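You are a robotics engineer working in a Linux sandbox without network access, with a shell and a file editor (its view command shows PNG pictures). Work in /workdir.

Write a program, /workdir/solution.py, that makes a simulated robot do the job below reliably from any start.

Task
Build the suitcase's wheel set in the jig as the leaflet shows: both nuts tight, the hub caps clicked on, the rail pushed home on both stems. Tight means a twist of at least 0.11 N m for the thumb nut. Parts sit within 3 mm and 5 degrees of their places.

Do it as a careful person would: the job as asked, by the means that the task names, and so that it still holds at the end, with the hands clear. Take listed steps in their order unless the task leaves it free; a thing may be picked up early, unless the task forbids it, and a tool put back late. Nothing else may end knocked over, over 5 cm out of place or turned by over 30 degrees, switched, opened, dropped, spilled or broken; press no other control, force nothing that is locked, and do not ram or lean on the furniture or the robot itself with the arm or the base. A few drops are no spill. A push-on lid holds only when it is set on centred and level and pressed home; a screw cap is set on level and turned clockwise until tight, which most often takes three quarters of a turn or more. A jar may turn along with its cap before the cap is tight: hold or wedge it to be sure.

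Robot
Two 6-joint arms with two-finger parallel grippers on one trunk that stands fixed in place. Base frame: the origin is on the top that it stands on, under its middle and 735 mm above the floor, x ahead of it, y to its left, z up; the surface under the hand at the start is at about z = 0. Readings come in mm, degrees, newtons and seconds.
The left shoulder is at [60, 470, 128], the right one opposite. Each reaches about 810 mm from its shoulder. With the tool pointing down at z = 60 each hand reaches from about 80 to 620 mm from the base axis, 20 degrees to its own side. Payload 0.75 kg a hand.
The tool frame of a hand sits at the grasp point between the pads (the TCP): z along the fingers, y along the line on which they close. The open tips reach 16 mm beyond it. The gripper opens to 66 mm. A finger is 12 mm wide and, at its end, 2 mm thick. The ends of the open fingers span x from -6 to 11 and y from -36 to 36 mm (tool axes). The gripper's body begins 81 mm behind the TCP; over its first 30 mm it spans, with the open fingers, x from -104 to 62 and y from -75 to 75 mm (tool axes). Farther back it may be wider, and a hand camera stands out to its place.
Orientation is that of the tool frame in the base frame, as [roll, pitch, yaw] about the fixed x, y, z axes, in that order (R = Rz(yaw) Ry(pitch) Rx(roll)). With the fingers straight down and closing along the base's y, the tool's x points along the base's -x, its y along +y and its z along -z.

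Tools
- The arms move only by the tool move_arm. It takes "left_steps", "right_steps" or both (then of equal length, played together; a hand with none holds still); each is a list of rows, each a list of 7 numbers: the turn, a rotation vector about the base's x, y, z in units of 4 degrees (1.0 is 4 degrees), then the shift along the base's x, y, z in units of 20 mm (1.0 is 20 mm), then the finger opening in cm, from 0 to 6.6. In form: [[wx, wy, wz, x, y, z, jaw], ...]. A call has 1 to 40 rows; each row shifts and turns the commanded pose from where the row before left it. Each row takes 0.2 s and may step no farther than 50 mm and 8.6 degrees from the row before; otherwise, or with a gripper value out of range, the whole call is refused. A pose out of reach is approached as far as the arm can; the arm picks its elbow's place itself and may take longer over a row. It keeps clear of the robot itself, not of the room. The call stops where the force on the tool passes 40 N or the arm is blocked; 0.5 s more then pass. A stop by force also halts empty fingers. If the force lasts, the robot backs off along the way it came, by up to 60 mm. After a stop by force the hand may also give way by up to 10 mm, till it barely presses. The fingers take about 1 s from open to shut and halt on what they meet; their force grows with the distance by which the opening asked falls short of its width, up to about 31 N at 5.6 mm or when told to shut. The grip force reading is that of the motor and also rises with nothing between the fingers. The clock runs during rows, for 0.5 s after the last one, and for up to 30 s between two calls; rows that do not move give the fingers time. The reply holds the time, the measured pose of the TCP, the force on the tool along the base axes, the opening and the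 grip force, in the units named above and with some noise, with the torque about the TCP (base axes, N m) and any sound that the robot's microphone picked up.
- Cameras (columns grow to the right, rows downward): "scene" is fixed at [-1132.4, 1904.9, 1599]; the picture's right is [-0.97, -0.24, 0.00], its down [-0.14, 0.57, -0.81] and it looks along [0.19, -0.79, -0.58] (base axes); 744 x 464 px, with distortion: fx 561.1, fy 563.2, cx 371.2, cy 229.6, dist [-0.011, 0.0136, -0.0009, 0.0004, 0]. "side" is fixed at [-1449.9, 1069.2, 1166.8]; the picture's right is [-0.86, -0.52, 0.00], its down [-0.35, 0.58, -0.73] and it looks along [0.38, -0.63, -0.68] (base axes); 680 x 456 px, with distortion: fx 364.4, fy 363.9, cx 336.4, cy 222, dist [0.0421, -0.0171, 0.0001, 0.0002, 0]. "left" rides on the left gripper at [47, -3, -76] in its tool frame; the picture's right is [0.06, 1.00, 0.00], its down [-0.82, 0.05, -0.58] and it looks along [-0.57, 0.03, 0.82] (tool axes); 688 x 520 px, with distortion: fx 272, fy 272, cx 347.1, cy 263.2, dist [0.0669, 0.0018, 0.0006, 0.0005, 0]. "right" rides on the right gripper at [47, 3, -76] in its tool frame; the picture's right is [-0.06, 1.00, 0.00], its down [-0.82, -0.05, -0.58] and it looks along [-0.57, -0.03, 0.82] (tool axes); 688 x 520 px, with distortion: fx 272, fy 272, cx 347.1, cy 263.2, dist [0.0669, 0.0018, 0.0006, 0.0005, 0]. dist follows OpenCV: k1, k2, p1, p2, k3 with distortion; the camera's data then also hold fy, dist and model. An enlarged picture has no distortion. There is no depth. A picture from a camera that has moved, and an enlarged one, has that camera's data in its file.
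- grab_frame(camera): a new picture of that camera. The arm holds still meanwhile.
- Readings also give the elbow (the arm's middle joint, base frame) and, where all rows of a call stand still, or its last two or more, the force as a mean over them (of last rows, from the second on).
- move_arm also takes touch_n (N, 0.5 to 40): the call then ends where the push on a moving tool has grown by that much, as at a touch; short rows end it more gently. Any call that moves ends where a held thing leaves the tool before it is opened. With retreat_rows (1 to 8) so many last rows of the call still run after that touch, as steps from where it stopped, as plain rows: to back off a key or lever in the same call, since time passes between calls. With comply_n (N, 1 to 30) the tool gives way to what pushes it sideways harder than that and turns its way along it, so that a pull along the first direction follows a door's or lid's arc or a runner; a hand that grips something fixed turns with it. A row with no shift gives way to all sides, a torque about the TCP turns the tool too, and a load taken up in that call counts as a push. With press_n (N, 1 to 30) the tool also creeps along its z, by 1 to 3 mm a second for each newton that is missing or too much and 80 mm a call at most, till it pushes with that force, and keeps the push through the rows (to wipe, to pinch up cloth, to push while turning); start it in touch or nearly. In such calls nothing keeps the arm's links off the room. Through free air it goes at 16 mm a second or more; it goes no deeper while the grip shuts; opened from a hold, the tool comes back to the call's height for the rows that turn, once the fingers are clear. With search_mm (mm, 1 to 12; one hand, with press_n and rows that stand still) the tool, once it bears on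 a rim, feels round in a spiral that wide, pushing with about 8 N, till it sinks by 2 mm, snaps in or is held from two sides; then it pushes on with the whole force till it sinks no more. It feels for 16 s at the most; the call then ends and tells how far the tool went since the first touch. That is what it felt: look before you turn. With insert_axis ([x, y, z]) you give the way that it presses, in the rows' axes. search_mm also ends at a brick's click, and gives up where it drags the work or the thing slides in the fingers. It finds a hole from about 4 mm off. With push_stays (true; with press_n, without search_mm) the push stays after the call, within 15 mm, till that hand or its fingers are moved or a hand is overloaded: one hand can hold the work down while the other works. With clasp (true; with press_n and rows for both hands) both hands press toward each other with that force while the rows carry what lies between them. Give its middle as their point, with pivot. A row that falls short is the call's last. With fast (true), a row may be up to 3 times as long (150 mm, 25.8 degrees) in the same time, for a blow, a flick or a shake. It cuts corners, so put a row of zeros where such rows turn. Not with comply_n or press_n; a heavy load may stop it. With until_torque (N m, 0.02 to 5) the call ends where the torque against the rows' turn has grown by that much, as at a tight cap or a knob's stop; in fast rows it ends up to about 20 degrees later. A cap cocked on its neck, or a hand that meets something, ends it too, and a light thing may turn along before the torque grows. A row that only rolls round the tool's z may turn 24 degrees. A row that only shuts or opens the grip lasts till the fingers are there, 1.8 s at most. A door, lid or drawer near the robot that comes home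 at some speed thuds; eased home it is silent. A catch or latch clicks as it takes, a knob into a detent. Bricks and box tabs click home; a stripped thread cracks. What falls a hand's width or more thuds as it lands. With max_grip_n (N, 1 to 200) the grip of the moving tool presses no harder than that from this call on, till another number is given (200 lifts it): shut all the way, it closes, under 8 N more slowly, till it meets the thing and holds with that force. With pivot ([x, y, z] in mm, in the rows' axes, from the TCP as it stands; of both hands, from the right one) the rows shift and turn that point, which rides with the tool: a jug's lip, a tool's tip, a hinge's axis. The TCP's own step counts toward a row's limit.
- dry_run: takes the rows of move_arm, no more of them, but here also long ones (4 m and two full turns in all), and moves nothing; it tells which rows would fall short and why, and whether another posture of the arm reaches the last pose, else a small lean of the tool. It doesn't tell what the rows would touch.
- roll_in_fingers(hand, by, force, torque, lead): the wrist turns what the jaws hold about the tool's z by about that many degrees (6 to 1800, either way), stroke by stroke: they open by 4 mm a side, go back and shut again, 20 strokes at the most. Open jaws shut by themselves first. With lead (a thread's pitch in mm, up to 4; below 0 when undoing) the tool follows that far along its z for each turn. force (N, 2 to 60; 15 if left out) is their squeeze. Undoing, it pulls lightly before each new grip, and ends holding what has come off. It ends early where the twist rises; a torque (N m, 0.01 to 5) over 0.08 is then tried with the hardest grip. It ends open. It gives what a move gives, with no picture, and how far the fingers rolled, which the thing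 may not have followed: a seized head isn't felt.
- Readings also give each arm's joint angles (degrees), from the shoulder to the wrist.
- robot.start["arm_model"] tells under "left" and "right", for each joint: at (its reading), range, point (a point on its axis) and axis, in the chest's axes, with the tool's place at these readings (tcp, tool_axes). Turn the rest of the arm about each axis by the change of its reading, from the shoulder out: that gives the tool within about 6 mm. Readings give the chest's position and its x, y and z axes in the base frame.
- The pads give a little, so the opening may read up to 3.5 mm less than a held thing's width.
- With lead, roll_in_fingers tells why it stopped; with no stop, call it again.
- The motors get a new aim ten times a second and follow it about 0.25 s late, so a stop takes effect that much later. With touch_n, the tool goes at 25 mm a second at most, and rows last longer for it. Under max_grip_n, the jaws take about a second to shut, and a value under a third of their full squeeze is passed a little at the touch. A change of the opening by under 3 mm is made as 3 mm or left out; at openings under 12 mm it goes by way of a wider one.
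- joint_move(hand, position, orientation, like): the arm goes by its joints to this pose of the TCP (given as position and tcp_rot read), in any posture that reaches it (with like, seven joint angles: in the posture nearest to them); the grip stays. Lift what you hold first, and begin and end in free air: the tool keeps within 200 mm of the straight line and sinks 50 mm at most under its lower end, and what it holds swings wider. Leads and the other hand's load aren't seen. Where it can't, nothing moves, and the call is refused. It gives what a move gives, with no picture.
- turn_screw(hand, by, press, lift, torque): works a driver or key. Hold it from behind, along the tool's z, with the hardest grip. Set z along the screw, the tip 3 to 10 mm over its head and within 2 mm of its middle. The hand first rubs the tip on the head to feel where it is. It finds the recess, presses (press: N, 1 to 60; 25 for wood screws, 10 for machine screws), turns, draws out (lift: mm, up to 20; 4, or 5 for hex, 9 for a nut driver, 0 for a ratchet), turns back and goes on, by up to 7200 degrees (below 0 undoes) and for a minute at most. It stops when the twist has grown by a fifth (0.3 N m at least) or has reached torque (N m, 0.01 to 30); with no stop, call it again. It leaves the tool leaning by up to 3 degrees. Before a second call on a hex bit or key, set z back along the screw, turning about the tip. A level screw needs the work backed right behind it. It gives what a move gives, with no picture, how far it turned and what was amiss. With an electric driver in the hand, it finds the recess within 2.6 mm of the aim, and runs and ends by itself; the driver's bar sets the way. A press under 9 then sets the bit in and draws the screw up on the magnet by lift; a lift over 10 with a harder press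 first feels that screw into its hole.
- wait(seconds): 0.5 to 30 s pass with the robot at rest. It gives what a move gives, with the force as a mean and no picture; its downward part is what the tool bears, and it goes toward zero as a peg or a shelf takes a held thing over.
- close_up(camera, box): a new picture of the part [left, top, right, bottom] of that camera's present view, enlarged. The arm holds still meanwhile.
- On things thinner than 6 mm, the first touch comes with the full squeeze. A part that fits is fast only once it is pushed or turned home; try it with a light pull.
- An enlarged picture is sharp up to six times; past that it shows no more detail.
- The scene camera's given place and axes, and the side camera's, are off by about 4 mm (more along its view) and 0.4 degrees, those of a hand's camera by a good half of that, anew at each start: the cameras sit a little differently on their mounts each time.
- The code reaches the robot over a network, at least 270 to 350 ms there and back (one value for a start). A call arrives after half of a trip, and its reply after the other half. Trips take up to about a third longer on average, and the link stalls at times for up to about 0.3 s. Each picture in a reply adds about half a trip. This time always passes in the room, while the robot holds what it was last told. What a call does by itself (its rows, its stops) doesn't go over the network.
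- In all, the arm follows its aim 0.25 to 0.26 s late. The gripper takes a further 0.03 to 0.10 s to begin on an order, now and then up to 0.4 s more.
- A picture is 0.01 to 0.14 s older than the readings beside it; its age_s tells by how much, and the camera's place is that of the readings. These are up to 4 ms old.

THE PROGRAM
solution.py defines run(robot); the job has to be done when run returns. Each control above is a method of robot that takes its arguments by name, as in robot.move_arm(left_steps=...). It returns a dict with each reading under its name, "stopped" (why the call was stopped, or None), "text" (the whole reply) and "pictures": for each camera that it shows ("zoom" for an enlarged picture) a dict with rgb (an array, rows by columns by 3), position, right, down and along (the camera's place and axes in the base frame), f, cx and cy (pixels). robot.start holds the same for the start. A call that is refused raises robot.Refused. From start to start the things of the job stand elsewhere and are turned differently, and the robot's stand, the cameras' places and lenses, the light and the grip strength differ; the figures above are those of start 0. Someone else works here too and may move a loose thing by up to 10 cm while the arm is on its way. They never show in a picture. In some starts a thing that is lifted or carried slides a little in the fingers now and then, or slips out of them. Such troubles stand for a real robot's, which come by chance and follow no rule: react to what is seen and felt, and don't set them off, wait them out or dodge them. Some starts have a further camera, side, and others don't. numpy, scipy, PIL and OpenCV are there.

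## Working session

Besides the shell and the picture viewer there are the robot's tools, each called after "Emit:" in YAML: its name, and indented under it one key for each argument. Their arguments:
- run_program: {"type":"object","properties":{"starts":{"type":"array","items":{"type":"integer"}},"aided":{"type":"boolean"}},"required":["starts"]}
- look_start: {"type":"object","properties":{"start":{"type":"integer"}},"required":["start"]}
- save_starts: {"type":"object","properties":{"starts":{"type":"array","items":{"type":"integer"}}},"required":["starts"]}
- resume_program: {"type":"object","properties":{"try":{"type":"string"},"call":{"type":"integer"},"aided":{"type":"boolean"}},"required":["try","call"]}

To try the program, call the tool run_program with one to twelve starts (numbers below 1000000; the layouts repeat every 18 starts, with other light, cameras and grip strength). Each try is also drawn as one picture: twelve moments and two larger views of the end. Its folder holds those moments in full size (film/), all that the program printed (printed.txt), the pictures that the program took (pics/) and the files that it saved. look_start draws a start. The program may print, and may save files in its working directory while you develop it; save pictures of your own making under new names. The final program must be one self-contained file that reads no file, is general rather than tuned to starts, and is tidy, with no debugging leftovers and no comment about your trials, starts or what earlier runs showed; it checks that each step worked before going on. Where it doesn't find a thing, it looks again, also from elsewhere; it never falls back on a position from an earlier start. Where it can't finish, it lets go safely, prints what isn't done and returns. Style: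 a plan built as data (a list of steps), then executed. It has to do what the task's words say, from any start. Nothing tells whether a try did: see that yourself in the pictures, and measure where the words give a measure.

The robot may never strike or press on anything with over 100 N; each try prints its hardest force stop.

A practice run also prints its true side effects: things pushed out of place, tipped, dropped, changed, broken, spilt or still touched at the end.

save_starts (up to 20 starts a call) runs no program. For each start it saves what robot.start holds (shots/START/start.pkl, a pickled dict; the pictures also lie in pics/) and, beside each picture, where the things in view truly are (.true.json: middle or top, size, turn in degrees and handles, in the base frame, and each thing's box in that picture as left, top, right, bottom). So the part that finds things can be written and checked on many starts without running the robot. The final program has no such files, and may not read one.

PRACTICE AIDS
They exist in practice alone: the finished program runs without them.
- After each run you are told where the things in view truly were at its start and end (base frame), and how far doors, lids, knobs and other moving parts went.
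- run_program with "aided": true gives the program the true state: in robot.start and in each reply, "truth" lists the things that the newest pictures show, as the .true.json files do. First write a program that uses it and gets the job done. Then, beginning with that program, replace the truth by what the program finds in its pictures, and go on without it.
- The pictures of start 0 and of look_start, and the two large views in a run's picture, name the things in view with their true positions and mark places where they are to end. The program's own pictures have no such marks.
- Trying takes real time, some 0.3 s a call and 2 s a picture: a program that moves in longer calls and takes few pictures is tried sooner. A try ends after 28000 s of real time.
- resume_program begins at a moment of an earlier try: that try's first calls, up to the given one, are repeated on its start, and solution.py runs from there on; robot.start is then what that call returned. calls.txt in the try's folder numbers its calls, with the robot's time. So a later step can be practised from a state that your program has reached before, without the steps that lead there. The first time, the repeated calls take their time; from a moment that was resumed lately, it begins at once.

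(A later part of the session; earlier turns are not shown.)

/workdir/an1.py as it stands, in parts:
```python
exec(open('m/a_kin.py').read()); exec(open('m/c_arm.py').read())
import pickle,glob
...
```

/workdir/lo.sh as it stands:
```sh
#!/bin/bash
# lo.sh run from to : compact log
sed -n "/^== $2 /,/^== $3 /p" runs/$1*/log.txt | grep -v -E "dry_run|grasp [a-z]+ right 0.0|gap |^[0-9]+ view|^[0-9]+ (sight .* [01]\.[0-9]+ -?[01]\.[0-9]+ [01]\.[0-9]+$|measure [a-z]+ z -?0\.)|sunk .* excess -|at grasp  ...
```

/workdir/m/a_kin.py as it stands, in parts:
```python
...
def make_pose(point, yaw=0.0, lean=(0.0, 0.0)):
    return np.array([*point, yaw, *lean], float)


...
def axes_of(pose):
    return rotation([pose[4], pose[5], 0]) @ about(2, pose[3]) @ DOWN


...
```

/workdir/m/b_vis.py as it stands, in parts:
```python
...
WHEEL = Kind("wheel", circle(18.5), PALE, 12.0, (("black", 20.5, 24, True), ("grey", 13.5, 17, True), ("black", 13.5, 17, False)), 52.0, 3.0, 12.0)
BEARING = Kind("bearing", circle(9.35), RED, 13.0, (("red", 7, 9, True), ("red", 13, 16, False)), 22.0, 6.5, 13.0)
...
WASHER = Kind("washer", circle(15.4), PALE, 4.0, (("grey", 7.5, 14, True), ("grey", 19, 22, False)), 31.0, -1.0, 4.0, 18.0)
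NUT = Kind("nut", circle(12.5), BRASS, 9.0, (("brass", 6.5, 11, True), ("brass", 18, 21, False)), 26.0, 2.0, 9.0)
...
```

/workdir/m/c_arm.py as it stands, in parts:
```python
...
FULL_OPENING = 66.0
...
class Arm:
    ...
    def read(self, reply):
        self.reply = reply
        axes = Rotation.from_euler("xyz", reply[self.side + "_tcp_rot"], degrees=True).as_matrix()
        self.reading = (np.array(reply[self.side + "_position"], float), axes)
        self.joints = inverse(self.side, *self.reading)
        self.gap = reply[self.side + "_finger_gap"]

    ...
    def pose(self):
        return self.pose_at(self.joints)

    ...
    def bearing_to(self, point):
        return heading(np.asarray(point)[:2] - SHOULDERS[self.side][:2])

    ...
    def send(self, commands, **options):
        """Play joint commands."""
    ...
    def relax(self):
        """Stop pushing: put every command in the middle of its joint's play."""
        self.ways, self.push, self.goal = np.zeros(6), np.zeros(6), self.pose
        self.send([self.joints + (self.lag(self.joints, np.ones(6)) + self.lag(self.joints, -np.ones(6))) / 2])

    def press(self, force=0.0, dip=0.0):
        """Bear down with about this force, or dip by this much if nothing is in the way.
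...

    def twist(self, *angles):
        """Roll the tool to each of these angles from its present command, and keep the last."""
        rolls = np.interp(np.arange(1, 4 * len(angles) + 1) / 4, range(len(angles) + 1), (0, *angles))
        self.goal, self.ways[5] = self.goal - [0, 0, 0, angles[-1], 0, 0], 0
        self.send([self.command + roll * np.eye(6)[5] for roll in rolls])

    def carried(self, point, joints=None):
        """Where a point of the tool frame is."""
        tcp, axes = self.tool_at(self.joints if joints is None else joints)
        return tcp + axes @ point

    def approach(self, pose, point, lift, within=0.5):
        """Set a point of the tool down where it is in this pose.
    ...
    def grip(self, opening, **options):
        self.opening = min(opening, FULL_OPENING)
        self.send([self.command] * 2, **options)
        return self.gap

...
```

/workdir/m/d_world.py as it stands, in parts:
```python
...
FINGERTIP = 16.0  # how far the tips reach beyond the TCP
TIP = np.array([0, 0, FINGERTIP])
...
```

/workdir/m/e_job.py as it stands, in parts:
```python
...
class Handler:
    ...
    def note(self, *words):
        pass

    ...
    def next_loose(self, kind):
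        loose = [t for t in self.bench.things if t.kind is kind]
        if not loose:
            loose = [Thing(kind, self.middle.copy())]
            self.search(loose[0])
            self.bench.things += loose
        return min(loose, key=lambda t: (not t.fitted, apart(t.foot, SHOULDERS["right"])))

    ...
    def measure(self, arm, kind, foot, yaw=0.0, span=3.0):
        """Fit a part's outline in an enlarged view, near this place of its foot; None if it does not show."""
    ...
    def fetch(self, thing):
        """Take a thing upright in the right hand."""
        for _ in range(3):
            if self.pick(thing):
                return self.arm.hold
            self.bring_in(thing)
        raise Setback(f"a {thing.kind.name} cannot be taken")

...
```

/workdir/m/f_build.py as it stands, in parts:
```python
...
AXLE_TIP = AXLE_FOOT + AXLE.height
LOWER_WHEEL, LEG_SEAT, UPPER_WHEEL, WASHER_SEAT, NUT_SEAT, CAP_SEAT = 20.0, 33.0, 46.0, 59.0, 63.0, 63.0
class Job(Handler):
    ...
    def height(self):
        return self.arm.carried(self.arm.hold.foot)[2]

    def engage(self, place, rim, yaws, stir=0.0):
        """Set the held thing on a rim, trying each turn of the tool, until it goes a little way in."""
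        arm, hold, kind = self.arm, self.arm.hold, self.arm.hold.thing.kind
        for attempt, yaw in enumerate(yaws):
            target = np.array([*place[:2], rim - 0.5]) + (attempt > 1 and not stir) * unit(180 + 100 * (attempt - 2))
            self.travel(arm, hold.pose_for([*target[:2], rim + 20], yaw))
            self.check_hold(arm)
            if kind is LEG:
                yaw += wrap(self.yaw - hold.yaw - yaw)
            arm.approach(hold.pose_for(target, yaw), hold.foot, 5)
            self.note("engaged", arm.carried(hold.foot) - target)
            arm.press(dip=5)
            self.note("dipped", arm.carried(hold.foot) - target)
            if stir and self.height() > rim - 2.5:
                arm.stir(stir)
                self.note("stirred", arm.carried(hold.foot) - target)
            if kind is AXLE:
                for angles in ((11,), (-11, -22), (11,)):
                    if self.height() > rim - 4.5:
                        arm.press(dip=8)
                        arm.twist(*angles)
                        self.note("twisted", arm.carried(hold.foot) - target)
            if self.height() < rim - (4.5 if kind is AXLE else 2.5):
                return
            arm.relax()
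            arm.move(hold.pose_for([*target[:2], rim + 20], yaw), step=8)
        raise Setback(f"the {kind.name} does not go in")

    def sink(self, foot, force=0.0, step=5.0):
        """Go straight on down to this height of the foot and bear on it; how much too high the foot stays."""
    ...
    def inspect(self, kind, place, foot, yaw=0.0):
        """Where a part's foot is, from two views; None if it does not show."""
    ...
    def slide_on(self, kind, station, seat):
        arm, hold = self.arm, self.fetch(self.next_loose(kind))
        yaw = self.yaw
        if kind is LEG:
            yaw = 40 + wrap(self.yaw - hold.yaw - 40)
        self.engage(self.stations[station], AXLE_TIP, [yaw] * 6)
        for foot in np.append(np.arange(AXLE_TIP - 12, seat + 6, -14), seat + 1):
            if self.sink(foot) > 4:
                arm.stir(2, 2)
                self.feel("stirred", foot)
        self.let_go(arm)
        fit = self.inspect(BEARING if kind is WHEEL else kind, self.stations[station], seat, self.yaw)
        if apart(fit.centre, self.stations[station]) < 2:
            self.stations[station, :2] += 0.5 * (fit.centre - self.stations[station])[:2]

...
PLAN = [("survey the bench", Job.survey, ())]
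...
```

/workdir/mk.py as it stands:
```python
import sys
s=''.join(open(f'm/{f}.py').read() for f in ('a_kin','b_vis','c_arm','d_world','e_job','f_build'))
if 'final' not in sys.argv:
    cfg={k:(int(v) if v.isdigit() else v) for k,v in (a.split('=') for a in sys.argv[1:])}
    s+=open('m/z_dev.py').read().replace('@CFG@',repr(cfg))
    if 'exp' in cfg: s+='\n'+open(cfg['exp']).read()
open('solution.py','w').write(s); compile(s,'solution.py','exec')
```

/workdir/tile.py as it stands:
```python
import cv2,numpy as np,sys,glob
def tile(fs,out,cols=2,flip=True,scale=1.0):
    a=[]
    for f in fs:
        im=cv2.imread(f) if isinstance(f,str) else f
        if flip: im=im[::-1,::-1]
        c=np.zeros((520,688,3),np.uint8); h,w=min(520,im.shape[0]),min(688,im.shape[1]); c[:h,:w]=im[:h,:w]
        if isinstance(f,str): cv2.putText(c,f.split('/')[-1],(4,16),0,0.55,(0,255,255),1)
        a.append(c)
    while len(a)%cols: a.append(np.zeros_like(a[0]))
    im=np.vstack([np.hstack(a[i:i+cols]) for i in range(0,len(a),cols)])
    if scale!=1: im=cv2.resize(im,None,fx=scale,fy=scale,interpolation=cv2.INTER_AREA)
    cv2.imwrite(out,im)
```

```bash
cd /workdir; ./lo.sh 025 13 99 220 | grep -v -E "engaged|set down" | head -90
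```

```text
== 13 washer 1 (call 664, t 0, cpu 1)
664 grasp washer right 0.62 [87.11 0.]
674 measure washer z 18.00 ([0.09 0.05] 0.13 0.27 17.84)
677 measure washer z 93.64 ([0.45 0.52] 0.00 0.16 0.56 37.72)
680 dipped [-1.69 -0.74 -6.23]
681 sunk 60.00 excess 1.84 off [-0.29 -0.93 0.1 0.02 0.12] e [-0.03 -0.04 0.32 0.03 -0.63 0.12] [2. 1. 5.] 29.30
686 measure washer z 59.00 ([-1.66 0.61] 2.68 1.00 50.67)
688 measure washer z 59.00 ([-0.82 -0.81] 1.20 0.38 44.91)
    truth bearing[375,-244,53]z[46.0,59.0]t0 wheel[375,-244,26]z[20.0,32.0]t0 bearing[375,-244,27]z[20.0,33.0]t0 wheel[375,-244,52]z[46.0,58.0]t0 washer[375,-244,61]z[59.0,63.0]t0
688 inspect washer [-0.66 -0.18 -1.89]
== 14 washer 2 (call 689, t 1158, cpu 1)
689 grasp washer right 1.99 [66.05 0.]
701 measure washer z 18.00 ([-0.31 0.22] 0.04 0.65 25.99)
705 measure washer z 94.32 ([ 0.05 -0.17] 0.02 0.62 22.79)
709 dipped [ 0.86 -0.77 -0.89]
713 measure washer z 94.03 ([0.12 0.14] -0.02 0.71 25.37)
718 dipped [-1.14 -0.55 -3.78]
719 sunk 60.00 excess 0.41 off [-0.7 0.39 -0.08 0.17 0.17] e [-0.03 -0.46 0.15 -0.01 -0.25 0.07] [ 3. 5. 12.] 29.30
724 measure washer z 59.00 ([0.17 0.02] 0.00 0.38 0.33 20.71)
726 measure washer z 59.00 ([-1.82 -2.7] 0.00 0.29 0.23 13.16)
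FAILED Traceback (most recent call last):
  File "solution.py", line 1424, in run
    job.attempt(action, arguments) if hasattr(job, 'attempt') else action(job, *arguments)
    ~~~~~~~~~~~^^^^^^^^^^^^^^^^^^^
  File "solution.py", line 1154, in attempt
    return action(self, *arguments)
  File "solution.py", line 1245, in slide_on
    if apart(fit.centre, self.stations[station]) < 2:
             ^^^^^^^^^^
AttributeError: 'NoneType' object has no attribute 'centre'
```

```bash
cd /workdir && rm -f v/a.png && python -c "
from tile import tile
import glob
fs=sorted(glob.glob('runs/025_start0/pics/*zoom.png'),key=lambda f:int(f.split('/')[-1].split('_')[0]))[-9:]
tile(fs,'v/a.png',3,False,0.6)"
```

```text
(no output)
```

View /workdir/v/a.png

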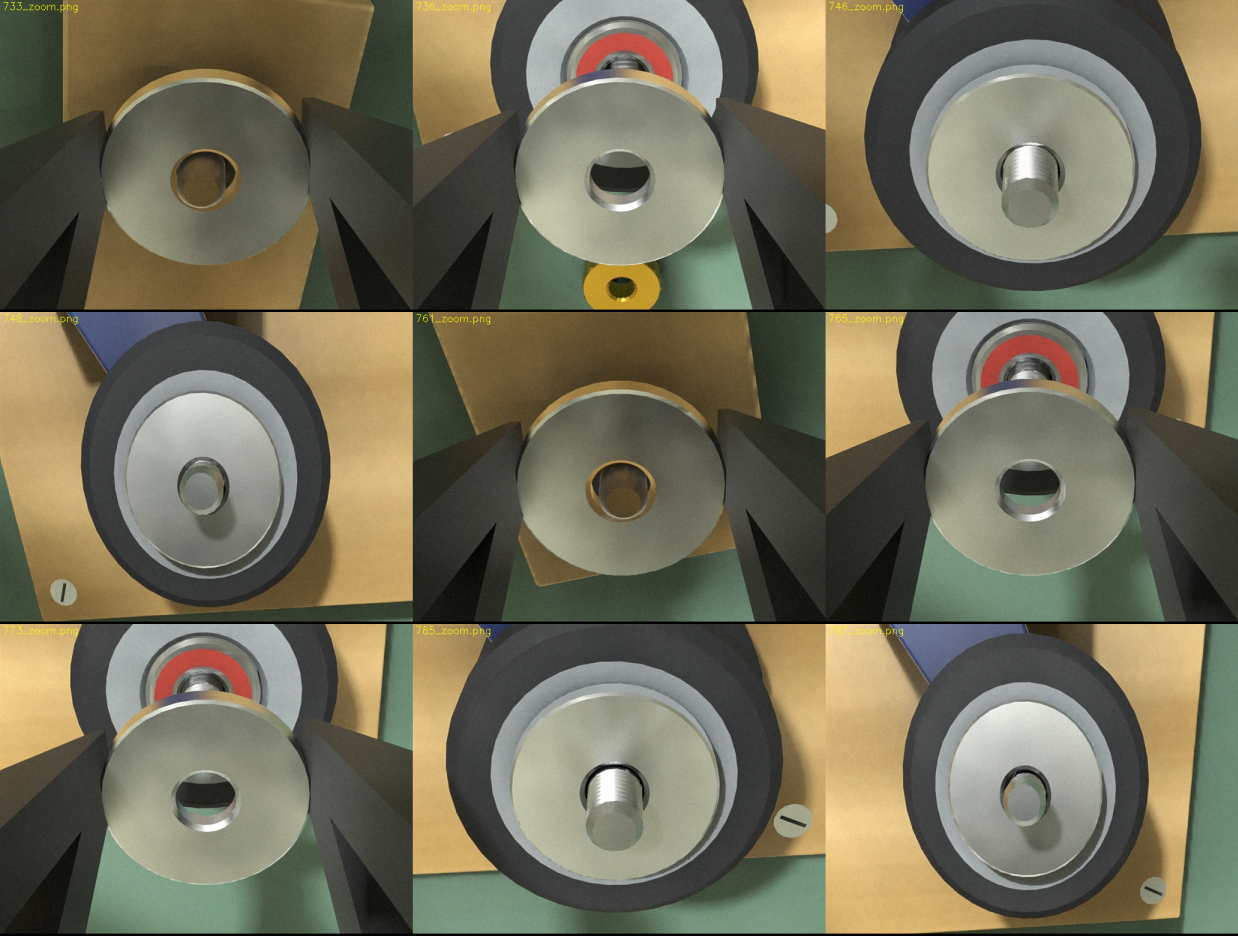

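```bash
cd /workdir && python - <<'EOF'
s=open('m/f_build.py').read()
s=s.replace('''        fit = self.inspect(BEARING if kind is WHEEL''','''        if kind is WASHER:
            return
        fit = self.inspect(BEARING if kind is WHEEL''')
open('m/f_build.py','w').write(s)
EOF
python mk.py resume=runs/024_start0/state13.pkl.gz
```

```text
(no output)
```

Emit:
resume_program:
  try: "024_start0"
  call: 664
  aided: true

```text
start 0: the program ran to its end; ended at 1829 s after 213 calls; force stops 0; side effects: none; picture: runs/026_start0/film.png
truly, at the start (base frame, mm): wheel axle middle [218.0, -242.0, 31.0], turned -92.0 degrees; wheel bearing middle [515.0, 189.0, 7.0], turned -99.0 degrees; suitcase wheel middle [609.0, 58.0, 6.0], turned 13.0 degrees; wheel bearing middle [273.0, 148.0, 7.0], turned -6.0 degrees; suitcase wheel middle [147.0, -38.0, 6.0], turned -86.0 degrees; castor leg middle [363.0, 32.0, 7.0], turned -95.0 degrees; wheel washer middle [428.0, -366.0, 20.0], turned -103.0 degrees; wheel axle middle [541.0, -476.0, 31.0], turned 143.0 degrees; wheel bearing middle [455.0, -194.0, 7.0], turned 115.0 degrees; suitcase wheel middle [227.0, 38.0, 6.0], turned 140.0 degrees; suitcase wheel middle [467.0, -89.0, 6.0], turned -60.0 degrees; castor leg middle [127.0, 65.0, 7.0], turned 6.0 degrees; wheel washer middle [414.0, -426.0, 20.0], turned -103.0 degrees; castor rail middle [110.0, -256.0, 22.0], turned 77.0 degrees; thumb nut middle [302.0, -342.0, 5.0], turned 116.0 degrees; hub cap middle [467.0, -493.0, 6.0], turned 48.0 degrees
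truly, at the end (base frame, mm): suitcase wheel middle [375.0, -94.0, 52.0], turned 111.0 degrees; suitcase wheel middle [376.0, -244.0, 26.0], turned -173.0 degrees; castor leg middle [342.0, -100.0, 40.0], turned -91.0 degrees; wheel bearing middle [375.0, -244.0, 27.0], turned 77.0 degrees; suitcase wheel middle [375.0, -94.0, 26.0], turned 64.0 degrees; suitcase wheel middle [376.0, -244.0, 52.0], turned -89.0 degrees; castor leg middle [343.0, -250.0, 40.0], turned -90.0 degrees; wheel washer middle [375.0, -244.0, 61.0], turned 177.0 degrees; castor rail middle [110.0, -256.0, 22.0], turned 77.0 degrees; hub cap middle [375.0, -94.0, 76.0], turned 104.0 degrees; hub cap middle [376.0, -244.0, 75.0], turned -14.0 degrees; wheel set leaflet middle [619.0, -203.0, 133.0], turned -90.0 degrees; fan stand middle [330.0, 495.0, 91.0], turned -90.0 degrees; domed guard middle [290.0, 300.0, 24.0], turned -94.0 degrees; washer rest middle [420.0, -396.0, 13.0], turned -103.0 degrees; rotor nut middle [417.0, 380.0, 9.0], turned -90.0 degrees
DONE
```

```bash
cd /workdir; ./lo.sh 026 15 99 330 | grep -v -E "set down" | head -70
```

```text
== 15 thumb nut 1 (call 731, t 1219, cpu 1)
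745 measure nut z 98.58 ([ 0.12 -0.09] 0.00 -0.19 0.67 21.34)
752 engaged [-0.81 -1.13 0.71]
753 dipped [-1.15 -1.16 -3.19]
  #756 roll_in_fingers: fingers rolled: 440.0
  #756 roll_in_fingers: strokes: 7
756 rolled [ 366.21 -244.88 92.16 -107.94 -0.09 -0.03] 65.40
  #757 roll_in_fingers: fingers rolled: 180.0
  #757 roll_in_fingers: strokes: 2
  #757 roll_in_fingers: stopped: the grip shut on nothing
757 rolled [ 370.4 -240.8 98.17 73.4 1.05 -1.32] 0.00
  #758 roll_in_fingers: fingers rolled: 0.0
  #758 roll_in_fingers: strokes: 0
  #758 roll_in_fingers: stopped: the jaws are shut, and hold nothing
758 rolled [ 370.6 -240.9 98.17 73.4 1.05 -1.32] 0.00
  #759 roll_in_fingers: fingers rolled: 0.0
  #759 roll_in_fingers: strokes: 0
  #759 roll_in_fingers: stopped: the jaws are shut, and hold nothing
759 rolled [ 370.8 -240.91 98.18 73.41 0.96 -1.29] 0.00
762 measure nut z 63.00 ([1.46 3.12] 0.45 0.58 21.56)
764 measure nut z 63.00 ([0.49 0.24] 0.00 0.43 0.73 36.83)
    truth bearing[375,-244,53]z[46.0,59.0]t0 wheel[376,-244,26]z[20.0,32.0]t0 wheel[376,-244,52]z[46.0,58.0]t0 leg[343,-251,40]z[33.0,46.0]t0 washer[375,-244,61]z[59.0,63.0]t0 nut[375,-244,73]z[69.0,78.0]t0
764 inspect nut [ 0.12 -0.35 6.78]
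== 16 thumb nut 2 (call 765, t 1391, cpu 2)
784 measure nut z 97.74 ([-0.03 0.08] -0.20 0.71 24.26)
791 engaged [-0.89 -0.02 -0.93]
792 dipped [-0.75 0.13 -5.69]
  #795 roll_in_fingers: fingers rolled: 215.0
  #795 roll_in_fingers: strokes: 5
795 rolled [ 373.82 -93.14 68.19 -123.55 -0.65 2.61] 66.10
  #796 roll_in_fingers: fingers rolled: 81.0
  #796 roll_in_fingers: strokes: 4
796 rolled [ 374.93 -91.62 61.84 -119.07 -0.94 4.66] 65.70
  #797 roll_in_fingers: fingers rolled: 33.0
  #797 roll_in_fingers: strokes: 3
797 rolled [ 376.43 -89.19 59.77 -115.73 0.36 5.22] 65.40
  #798 roll_in_fingers: fingers rolled: 3.0
  #798 roll_in_fingers: strokes: 3
  #798 roll_in_fingers: stopped: the arm has no room for the strokes
798 rolled [ 376.75 -85.07 48.42 -119.03 0.23 6.34] 45.20
801 measure nut z 63.00 ([-2.65 -4.49] 0.65 0.44 13.72)
803 measure nut z 63.00 ([-0.81 -2.15] 0.00 0.57 0.71 32.27)
    truth wheel[375,-95,52]z[46.0,58.0]t0 leg[342,-100,40]z[33.0,46.0]t0 washer[375,-94,61]z[59.0,63.0]t0 wheel[375,-94,26]z[20.0,32.0]t0 bearing[375,-94,27]z[20.0,33.0]t0 nut[375,-94,75]z[70.0,79.0]t0
803 inspect nut [-0.28 -1.47 6.51]
== 17 hub cap 1 (call 804, t 1715, cpu 2)
824 measure cap z 92.80 ([-0.05 0.11] 0.40 0.50 14.36)
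826 engaged [1.03 0.75 4.44]
827 dipped [ 0.41 -0.15 -2.69]
828 sunk 65.00 excess 3.39 off [ 0.63 -0.79 0.06 0.46 0.02] e [ 0.09 0.23 0.21 -0.09 -0.54 0.4 ] [1. 1. 9.] 30.80
829 pressed 6 63.00 excess 4.47 off [ 2.48 -0.05 0.06 0.73 -0.5 ] e [0.12 0.93 0.1 0. 0.22 0.38] [-2. -1. 15.] 30.80
830 pressed 12 63.00 excess 3.76 off [ 1.15 -0.52 -0.15 0.43 -0.09] e [ 0.06 1.58 0.19 0. -0.2 0.11] [-5. -3. 18.] 30.80
831 pressed 18 63.00 excess 3.28 off [ 0.95 -0.31 -0.05 0.44 0.01] e [ 0.06 2.26 0.52 -0.08 -0.2 0.24] [-5. -3. 24.] 30.80
832 pressed 24 63.00 excess -1.44 off [ 0.76 -0.5 -0.07 0.05 0.42] e [ 0.03 2.35 0.79 0.01 -0.05 0.14] [-0. 0. 27.] 30.00
837 measure cap z 63.00 ([ 2.71 -0.06] 0.00 0.40 0.46 9.42)
839 measure cap z 63.00 ([ 1.78 -0.12] 0.44 0.81 15.77)
    truth wheel[376,-244,26]z[20.0,32.0]t0 wheel[376,-244,52]z[46.0,58.0]t0 cap[376,-244,75]z[69.0,81.0]t0
839 inspect cap [ 1.55 -0.02 2.11]
== 18 hub cap 2 (call 840, t 1771, cpu 3)
840 grasp cap right 0.30 [-53.52 0.]
854 measure cap z 93.27 ([-0.31 0.33] 0.00 0.40 0.56 10.82)
857 engaged [-0.5 -0.86 5.98]
858 dipped [-0.25 -0.63 5.75]
862 measure cap z 90.62 ([0.58 0.24] 0.41 0.56 11.95)
864 engaged [0.28 0.61 5.15]
865 dipped [-0.42 -0.57 -2.87]
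866 sunk 65.00 excess 3.37 off [ 0.57 0.44 -0.14 0.12 -0. ] e [ 0.02 -0.25 0.62 0.02 -0.75 -0. ] [ 3. 3. 14.] 30.40
867 pressed 6 63.00 excess 5.23 off [ 0.68 0.35 -0.14 0.31 -0.11] e [ 0.05 0.88 0.35 -0.02 -0.4 0.04] [-0. -0. 16.] 30.40
868 pressed 12 63.00 excess 5.03 off [ 0.78 0.25 -0.15 0.31 -0.11] e [ 0.07 1.84 0.42 -0.02 -0.37 0.06] [-5. -6. 20.] 30.40
869 pressed 18 63.00 excess 4.26 off [ 0.56 -0.23 -0.35 0.21 -0.01] e [ 0.09 2.78 0.68 -0.03 -0.39 -0.12] [-1. -1. 28.] 30.40
870 pressed 24 63.00 excess -3.55 off [ 0.16 -0.29 -0.39 -0.29 0.3 ] e [ 0.03 2.98 0.78 0.04 0.05 -0.24] [-0. -0. 26.] 30.00
```

```bash
cd /workdir && python - <<'EOF'
s=open('m/c_arm.py').read()
a=s.index('    def twist'); b=s.index('    def carried')
s=s[:a]+'''    def twist(self, angle, pace=3.0, **options):
        """Roll the tool clockwise, by so much a row."""
        rolls = np.linspace(0, angle, int(abs(angle) / pace) + 2)[1:]
        self.goal, self.ways[5] = self.goal - [0, 0, 0, angle, 0, 0], np.sign(angle)
        self.send([self.command + roll * np.eye(6)[5] for roll in rolls], **options)

'''+s[b:]
open('m/c_arm.py','w').write(s)
s=open('m/f_build.py').read()
s=s.replace("for angles in ((11,), (-11, -22), (11,)):","for angle in (11, -22, 11):").replace("arm.twist(*angles)","arm.twist(angle)")
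open('m/f_build.py','w').write(s)
EOF
cat > x/e3.py <<'EOF'
def screw_nut(self, station):
    arm = self.arm
    hold = self.fetch(self.next_loose(NUT))
    place = self.stations[station]
    yaw = arm.bearing_to(place) + 155
    self.engage(place, AXLE_TIP, [yaw] * 4)
    self.sink(AXLE_TIP - 5)
    for stroke in range(10):
        arm.grip(0, max_grip_n=10)
        arm.press(dip=2)
        tight = 0
        for k in range(6):
            arm.twist(52, 8)
            self.note('tw', stroke, k, 'z', self.height(), 'xy', (arm.carried(hold.foot) - place)[:2], 'e', (arm.sent - arm.joints)[3:], np.array(arm.reply['right_wrist_torque']), arm.gap, arm.reply['right_finger_force'])
            tight += (arm.sent - arm.joints)[5] > 1.2
            if tight > 1: break
        foot = self.height()
        arm.relax()
        arm.grip(NUT.width + 12)
        if tight > 1: break
        arm.twist(-52 * (k + 1), 8.4)
        fit = self.measure(arm, NUT, np.array([*place[:2], foot]))
        arm.approach(make_pose((*place[:2], foot + 2.5 + FINGERTIP), yaw), TIP, 0)
        self.note('regrip', arm.carried(TIP) - place)
        arm.grip(0)
        hold.foot = (np.array([*place[:2], foot]) - arm.pose[:3]) @ axes_of(arm.pose)
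    arm.hold = None
    arm.grip(FULL_OPENING, max_grip_n=200)
    self.inspect(NUT, self.stations[station], NUT_SEAT)
PLAN[15] = ('nut 1', screw_nut, (0,))
EOF
python mk.py resume=runs/026_start0/state15.pkl.gz last=16 exp=x/e3.py
```

```text
(no output)
```

Emit:
resume_program:
  try: "026_start0"
  call: 731
  aided: true

```text
start 0: the program ran to its end; ended at 1608 s after 196 calls; force stops 0; side effects: none; picture: runs/027_start0/film.png
truly, at the start (base frame, mm): wheel axle middle [218.0, -242.0, 31.0], turned -92.0 degrees; wheel bearing middle [515.0, 189.0, 7.0], turned -99.0 degrees; suitcase wheel middle [609.0, 58.0, 6.0], turned 13.0 degrees; wheel bearing middle [273.0, 148.0, 7.0], turned -6.0 degrees; suitcase wheel middle [147.0, -38.0, 6.0], turned -86.0 degrees; castor leg middle [363.0, 32.0, 7.0], turned -95.0 degrees; wheel washer middle [428.0, -366.0, 20.0], turned -103.0 degrees; wheel axle middle [541.0, -476.0, 31.0], turned 143.0 degrees; wheel bearing middle [455.0, -194.0, 7.0], turned 115.0 degrees; suitcase wheel middle [227.0, 38.0, 6.0], turned 140.0 degrees; suitcase wheel middle [467.0, -89.0, 6.0], turned -60.0 degrees; castor leg middle [127.0, 65.0, 7.0], turned 6.0 degrees; wheel washer middle [414.0, -426.0, 20.0], turned -103.0 degrees; castor rail middle [110.0, -256.0, 22.0], turned 77.0 degrees; thumb nut middle [302.0, -342.0, 5.0], turned 116.0 degrees; hub cap middle [467.0, -493.0, 6.0], turned 48.0 degrees
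truly, at the end (base frame, mm): wheel axle middle [375.0, -244.0, 43.0], turned -151.0 degrees; suitcase wheel middle [375.0, -94.0, 52.0], turned -79.0 degrees; suitcase wheel middle [376.0, -244.0, 26.0], turned -169.0 degrees; castor leg middle [342.0, -101.0, 40.0], turned -89.0 degrees; wheel washer middle [375.0, -94.0, 61.0], turned -166.0 degrees; wheel axle middle [375.0, -94.0, 43.0], turned 149.0 degrees; suitcase wheel middle [375.0, -93.0, 26.0], turned 66.0 degrees; wheel bearing middle [375.0, -94.0, 27.0], turned -79.0 degrees; suitcase wheel middle [376.0, -244.0, 52.0], turned -103.0 degrees; castor leg middle [342.0, -250.0, 40.0], turned -90.0 degrees; wheel washer middle [375.0, -244.0, 61.0], turned 75.0 degrees; castor rail middle [110.0, -256.0, 22.0], turned 77.0 degrees; thumb nut middle [375.0, -244.0, 71.0], turned 139.0 degrees; hub cap middle [467.0, -493.0, 6.0], turned 48.0 degrees; thumb nut middle [464.0, -250.0, 5.0], turned 112.0 degrees; hub cap middle [279.0, -466.0, 6.0], turned -3.0 degrees
DONE
```

```bash
cd /workdir; sed -n '/^== 15/,$p' runs/027_start0/log.txt | sed -E 's/truth .*(nut\[[^ ]*).*/truth \1/' | grep -v -E " tw [0-9] [1-4] .*e \[.* -?0\.[0-4][0-9]*\] \[" | cut -c1-150 | head -100
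```

```text
== 15 nut 1 (call 731, t 0, cpu 1)
731 grasp nut right 0.00 [28.71 0. 0. ]
735 sight nut [ 293.14 -342.41 0. ] 0.19 -0.10 1.00
738 at grasp [-0.39 0.15 0.15 -0.01 0.14 -0.14]
739 gap 24.30 [-0.9 -0.04 -0.72 -0.01 0.05 0.03]
    truth nut[302,-342,5]z[0.0,9.0]t0
740 measure nut z 0.00 ([0.56 0.5 0. ] -0.00 -0.19 0.88 29.53)
    truth nut[376,-243,99]z[94.0,103.0]t0
743 measure nut z 94.25 ([ 0.17 -0.08 0. ] -0.00 -0.22 0.81 26.34)
747 engaged [1.24 0.64 0.9 ]
748 dipped [ 0.63 -0.16 -2.42]
749 sunk 69.00 excess 2.06 off [ 0.36 0.05 -0.04 -0. -0.01] e [-0.06 -0.17 0.37 0.21 -0.63 -0.13] [ 3. 1. 14.] 24.30
752 tw 0 0 z 69.12 xy [1.04 0.59] e [0.15 0.02 0.69] [-0.11 0.1 0.03] 25.10 10.90
753 tw 0 1 z 68.75 xy [1.63 1.14] e [0.14 0.01 0.55] [-0.08 -0.04 0.07] 25.10 11.00
754 tw 0 2 z 68.48 xy [2.28 0.61] e [ 0.01 -0.02 0.54] [ 0.1 -0.07 -0.01] 25.10 10.80
755 tw 0 3 z 67.53 xy [ 1.92 -0.11] e [-0.08 -0.16 0.64] [ 0.15 -0.2 0.05] 25.10 10.30
757 tw 0 5 z 67.01 xy [ 0.27 -1.05] e [-0.07 -0.03 0.52] [ 0.11 -0.22 0.06] 25.10 10.90
    truth nut[375,-244,74]z[70.0,79.0]t0
761 measure nut z 67.01 ([-2.3 -0.81 0. ] 0.00 0.23 0.83 34.51)
766 regrip [ 1.03 1.56 69.42]
770 tw 1 0 z 66.54 xy [ 0.02 -0.19] e [ 0.32 -0.04 0.69] [-0.09 0.07 0.01] 24.30 8.20
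771 tw 1 1 z 66.48 xy [0.16 1.22] e [ 0.21 -0.16 0.51] [-0.14 0.05 0.04] 24.30 8.00
772 tw 1 2 z 66.40 xy [1.54 1.59] e [ 0.17 -0.21 0.55] [-0.22 0.16 0.07] 24.30 8.10
775 tw 1 5 z 65.33 xy [ 0.49 -0.95] e [ 0.18 -0.19 0.37] [-0.04 0.02 0.03] 24.30 8.20
    truth nut[375,-244,73]z[69.0,78.0]t0
779 measure nut z 65.33 ([-2.29 -1.18 0. ] -0.00 0.25 0.81 36.79)
781 regrip [-1.08 -0.39 67.2 ]
785 tw 2 0 z 64.95 xy [ 0.14 -0.51] e [-0.05 0.02 0.72] [ 0.08 -0.09 0.06] 25.10 8.90
786 tw 2 1 z 64.76 xy [-0.47 -1.58] e [ 0.05 -0.02 0.92] [ 0.11 -0.24 0.08] 25.10 8.50
787 tw 2 2 z 64.55 xy [-1.21 -1.61] e [0.09 0.12 0.83] [ 0.04 -0.17 0.06] 25.10 8.40
788 tw 2 3 z 64.28 xy [-1.87 -0.87] e [0. 0.04 0.84] [-0.09 0.16 0. ] 24.70 8.00
789 tw 2 4 z 63.95 xy [-1.77 0.76] e [0.02 0.24 0.9 ] [ 0.17 -0.21 0.05] 24.30 8.60
790 tw 2 5 z 63.75 xy [-0.59 0.36] e [0.02 0.19 0.56] [ 0.15 -0.11 -0.01] 24.30 7.70
    truth nut[375,-244,72]z[68.0,77.0]t0
794 measure nut z 63.75 ([-2.62 -0.88 0. ] -0.00 0.36 0.83 36.49)
803 regrip [ 0.76 0.99 67.05]
807 tw 3 0 z 62.92 xy [ 0.15 -0.31] e [ 0.12 -0.38 0.84] [ 0.1 -0.13 0.03] 25.10 9.10
808 tw 3 1 z 62.71 xy [ 0.61 -0.06] e [ 0.09 -0.26 1.17] [-0.2 0.15 0.06] 25.10 8.20
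810 tw 3 3 z 61.58 xy [ 1.33 -0.86] e [ 0.28 -0.08 0.94] [-0.29 0.16 0.06] 24.30 8.90
811 tw 3 4 z 61.39 xy [ 0.79 -1.26] e [ 0.4 -0.11 0.64] [-0.04 -0.06 0.07] 24.30 8.20
812 tw 3 5 z 61.23 xy [ 0.25 -0.98] e [ 0.31 -0.29 0.7 ] [-0.15 0.01 0.08] 24.30 8.40
    truth nut[375,-244,71]z[67.0,76.0]t0
816 measure nut z 61.23 ([-3.55 -1.13 0. ] 0.00 0.57 0.88 37.58)
823 regrip [ 0.83 1.25 63.18]
827 tw 4 0 z 59.88 xy [-0.47 -0.14] e [ 0.22 -0.19 0.63] [ 0.03 -0.1 0.01] 29.60 9.00
828 tw 4 1 z 59.37 xy [0.49 0.37] e [ 0.24 -0.05 0.86] [-0.13 0.07 0.05] 29.60 9.50
829 tw 4 2 z 59.30 xy [1.1 0.51] e [ 0.07 -0.15 0.78] [-0.01 -0.07 0.08] 29.60 8.90
830 tw 4 3 z 59.01 xy [ 1.06 -0.38] e [ 0.04 -0.11 0.73] [-0.02 0.01 0.02] 29.60 9.90
831 tw 4 4 z 58.95 xy [ 0.24 -0.79] e [-0.12 -0.24 0.98] [ 0.14 -0.08 0.02] 29.60 9.20
832 tw 4 5 z 58.86 xy [-0.86 -1.71] e [-0.03 -0.31 0.92] [ 0.16 -0.14 -0.03] 29.60 9.40
    truth nut[375,-244,71]z[67.0,76.0]t0
836 measure nut z 58.86 ([-5.11 -1.15 0. ] 0.00 0.93 0.83 29.54)
841 regrip [ 0.11 -1.43 60.58]
845 tw 5 0 z 57.60 xy [ 0.01 -0.89] e [-0.03 -0.03 0.85] [ 0.07 -0.15 0.11] 29.60 8.00
846 tw 5 1 z 57.50 xy [-0.25 -1.23] e [-0.04 0.01 0.77] [ 0.16 -0.19 0.07] 29.60 8.80
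847 tw 5 2 z 57.60 xy [-0.71 -1.7 ] e [-0.08 -0.05 0.93] [ 0.17 -0.13 0.02] 29.60 9.40
848 tw 5 3 z 57.08 xy [-0.59 -0.92] e [0.01 0.08 0.65] [ 0.11 -0.12 0.01] 29.60 8.90
849 tw 5 4 z 57.07 xy [-0.7 -0.55] e [0.16 0.05 0.85] [ 0.07 -0.11 0.05] 29.60 8.70
850 tw 5 5 z 56.99 xy [-0.41 0.07] e [ 0.04 -0.04 0.61] [0.13 0. 0.01] 29.60 9.40
    truth nut[375,-244,71]z[67.0,76.0]t0
854 measure nut z 56.99 ([-0.96 -0.74 0. ] -0.00 0.16 0.33 7.16)
856 regrip [-1.17 -0.29 58.35]
860 tw 6 0 z 56.91 xy [ 0.24 -0.71] e [ 0.06 -0.22 0.8 ] [-0.06 0.05 0.05] 30.40 8.40
861 tw 6 1 z 56.88 xy [-0.18 -1. ] e [0.04 0.02 0.91] [ 0.05 -0.18 0.08] 30.40 8.20
862 tw 6 2 z 56.94 xy [-0.29 -1.26] e [0.03 0.16 0.72] [-0.01 -0.05 0.08] 30.40 8.70
863 tw 6 3 z 57.02 xy [-0.56 -0.77] e [0.23 0.16 0.81] [ 0.01 -0.03 0.07] 30.40 8.10
865 tw 6 5 z 56.85 xy [-0.14 -0.34] e [ 0.44 -0.09 0.33] [0.04 0.09 0.05] 30.40 8.70
    truth nut[375,-244,71]z[67.0,76.0]t0
869 measure nut z 56.85 ([-1. -0.53 0. ] 0.00 0.05 0.35 7.11)
878 regrip [ 1.26 0.68 58.69]
882 tw 7 0 z 56.98 xy [-0.35 0.55] e [ 0.36 -0.44 0.7 ] [ 0.06 -0.24 0.08] 30.00 9.40
883 tw 7 1 z 56.89 xy [0.92 0.46] e [ 0.35 -0.58 0.78] [-0.05 -0.04 0.12] 30.00 8.90
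884 tw 7 2 z 56.81 xy [1.58 0.35] e [ 0.04 -0.55 1.14] [-0.15 -0.05 0.11] 30.00 9.20
885 tw 7 3 z 56.91 xy [1.51 0.03] e [ 0.12 -0.56 0.75] [-0.19 0.11 0.07] 30.00 9.20
886 tw 7 4 z 56.70 xy [ 1.03 -0.18] e [ 0.04 -0.32 0.55] [-0.12 0.16 -0.01] 30.00 8.80
887 tw 7 5 z 56.57 xy [ 0.27 -0.06] e [ 0.17 -0.17 0.29] [-0.06 0.19 0.03] 30.00 8.40
    truth nut[375,-244,71]z[67.0,76.0]t0
891 measure nut z 56.57 ([-0.81 -0.72 0. ] -0.00 -0.14 0.27 5.05)
895 regrip [-0.87 -0.65 58.38]
899 tw 8 0 z 56.57 xy [ 0.07 -1.08] e [ 0.15 -0. 0.85] [ 0.02 -0.12 0.09] 30.00 8.20
900 tw 8 1 z 56.68 xy [-0.46 -1.94] e [-0.05 0.01 1.1 ] [ 0.09 -0.13 0.06] 30.00 8.60
901 tw 8 2 z 56.64 xy [-1.03 -1.52] e [-0.05 0.17 0.86] [-0.06 0.2 0.01] 30.00 8.60
902 tw 8 3 z 56.72 xy [-1.05 -1.11] e [0.1 0.19 0.81] [-0.07 0.19 0.1 ] 30.00 8.20
903 tw 8 4 z 56.82 xy [-0.62 -0.72] e [0.25 0.07 0.94] [0.03 0.11 0.07] 30.00 8.40
904 tw 8 5 z 56.45 xy [-0.78 -0.32] e [0.28 0.01 0.59] [0.01 0.1 0.07] 30.00 8.50
    truth nut[375,-244,71]z[67.0,76.0]t0
908 measure nut z 56.45 ([-1.06 -0.59 0. ] 0.00 0.09 0.38 6.87)
914 regrip [ 0.68 0.51 59.22]
918 tw 9 0 z 56.72 xy [0.31 0.17] e [ 0.24 -0.35 1.26] [ 0.05 -0.21 0.07] 29.60 8.80
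919 tw 9 1 z 56.75 xy [0.71 0.37] e [ 0.12 -0.48 1.35] [0.01 0.03 0.06] 29.60 8.30
    truth nut[375,-244,71]z[67.0,76.0]t0
925 measure nut z 63.00 ([0.31 2.26 0. ] 0.00 0.40 0.54 24.30)
    truth nut[375,-244,71]z[67.0,76.0]t0
927 measure nut z 63.00 ([0.35 0.59 0. ] -0.00 0.21 0.77 32.67)
927 inspect nut [0.08 0.13 3.7 ]
DONE
```

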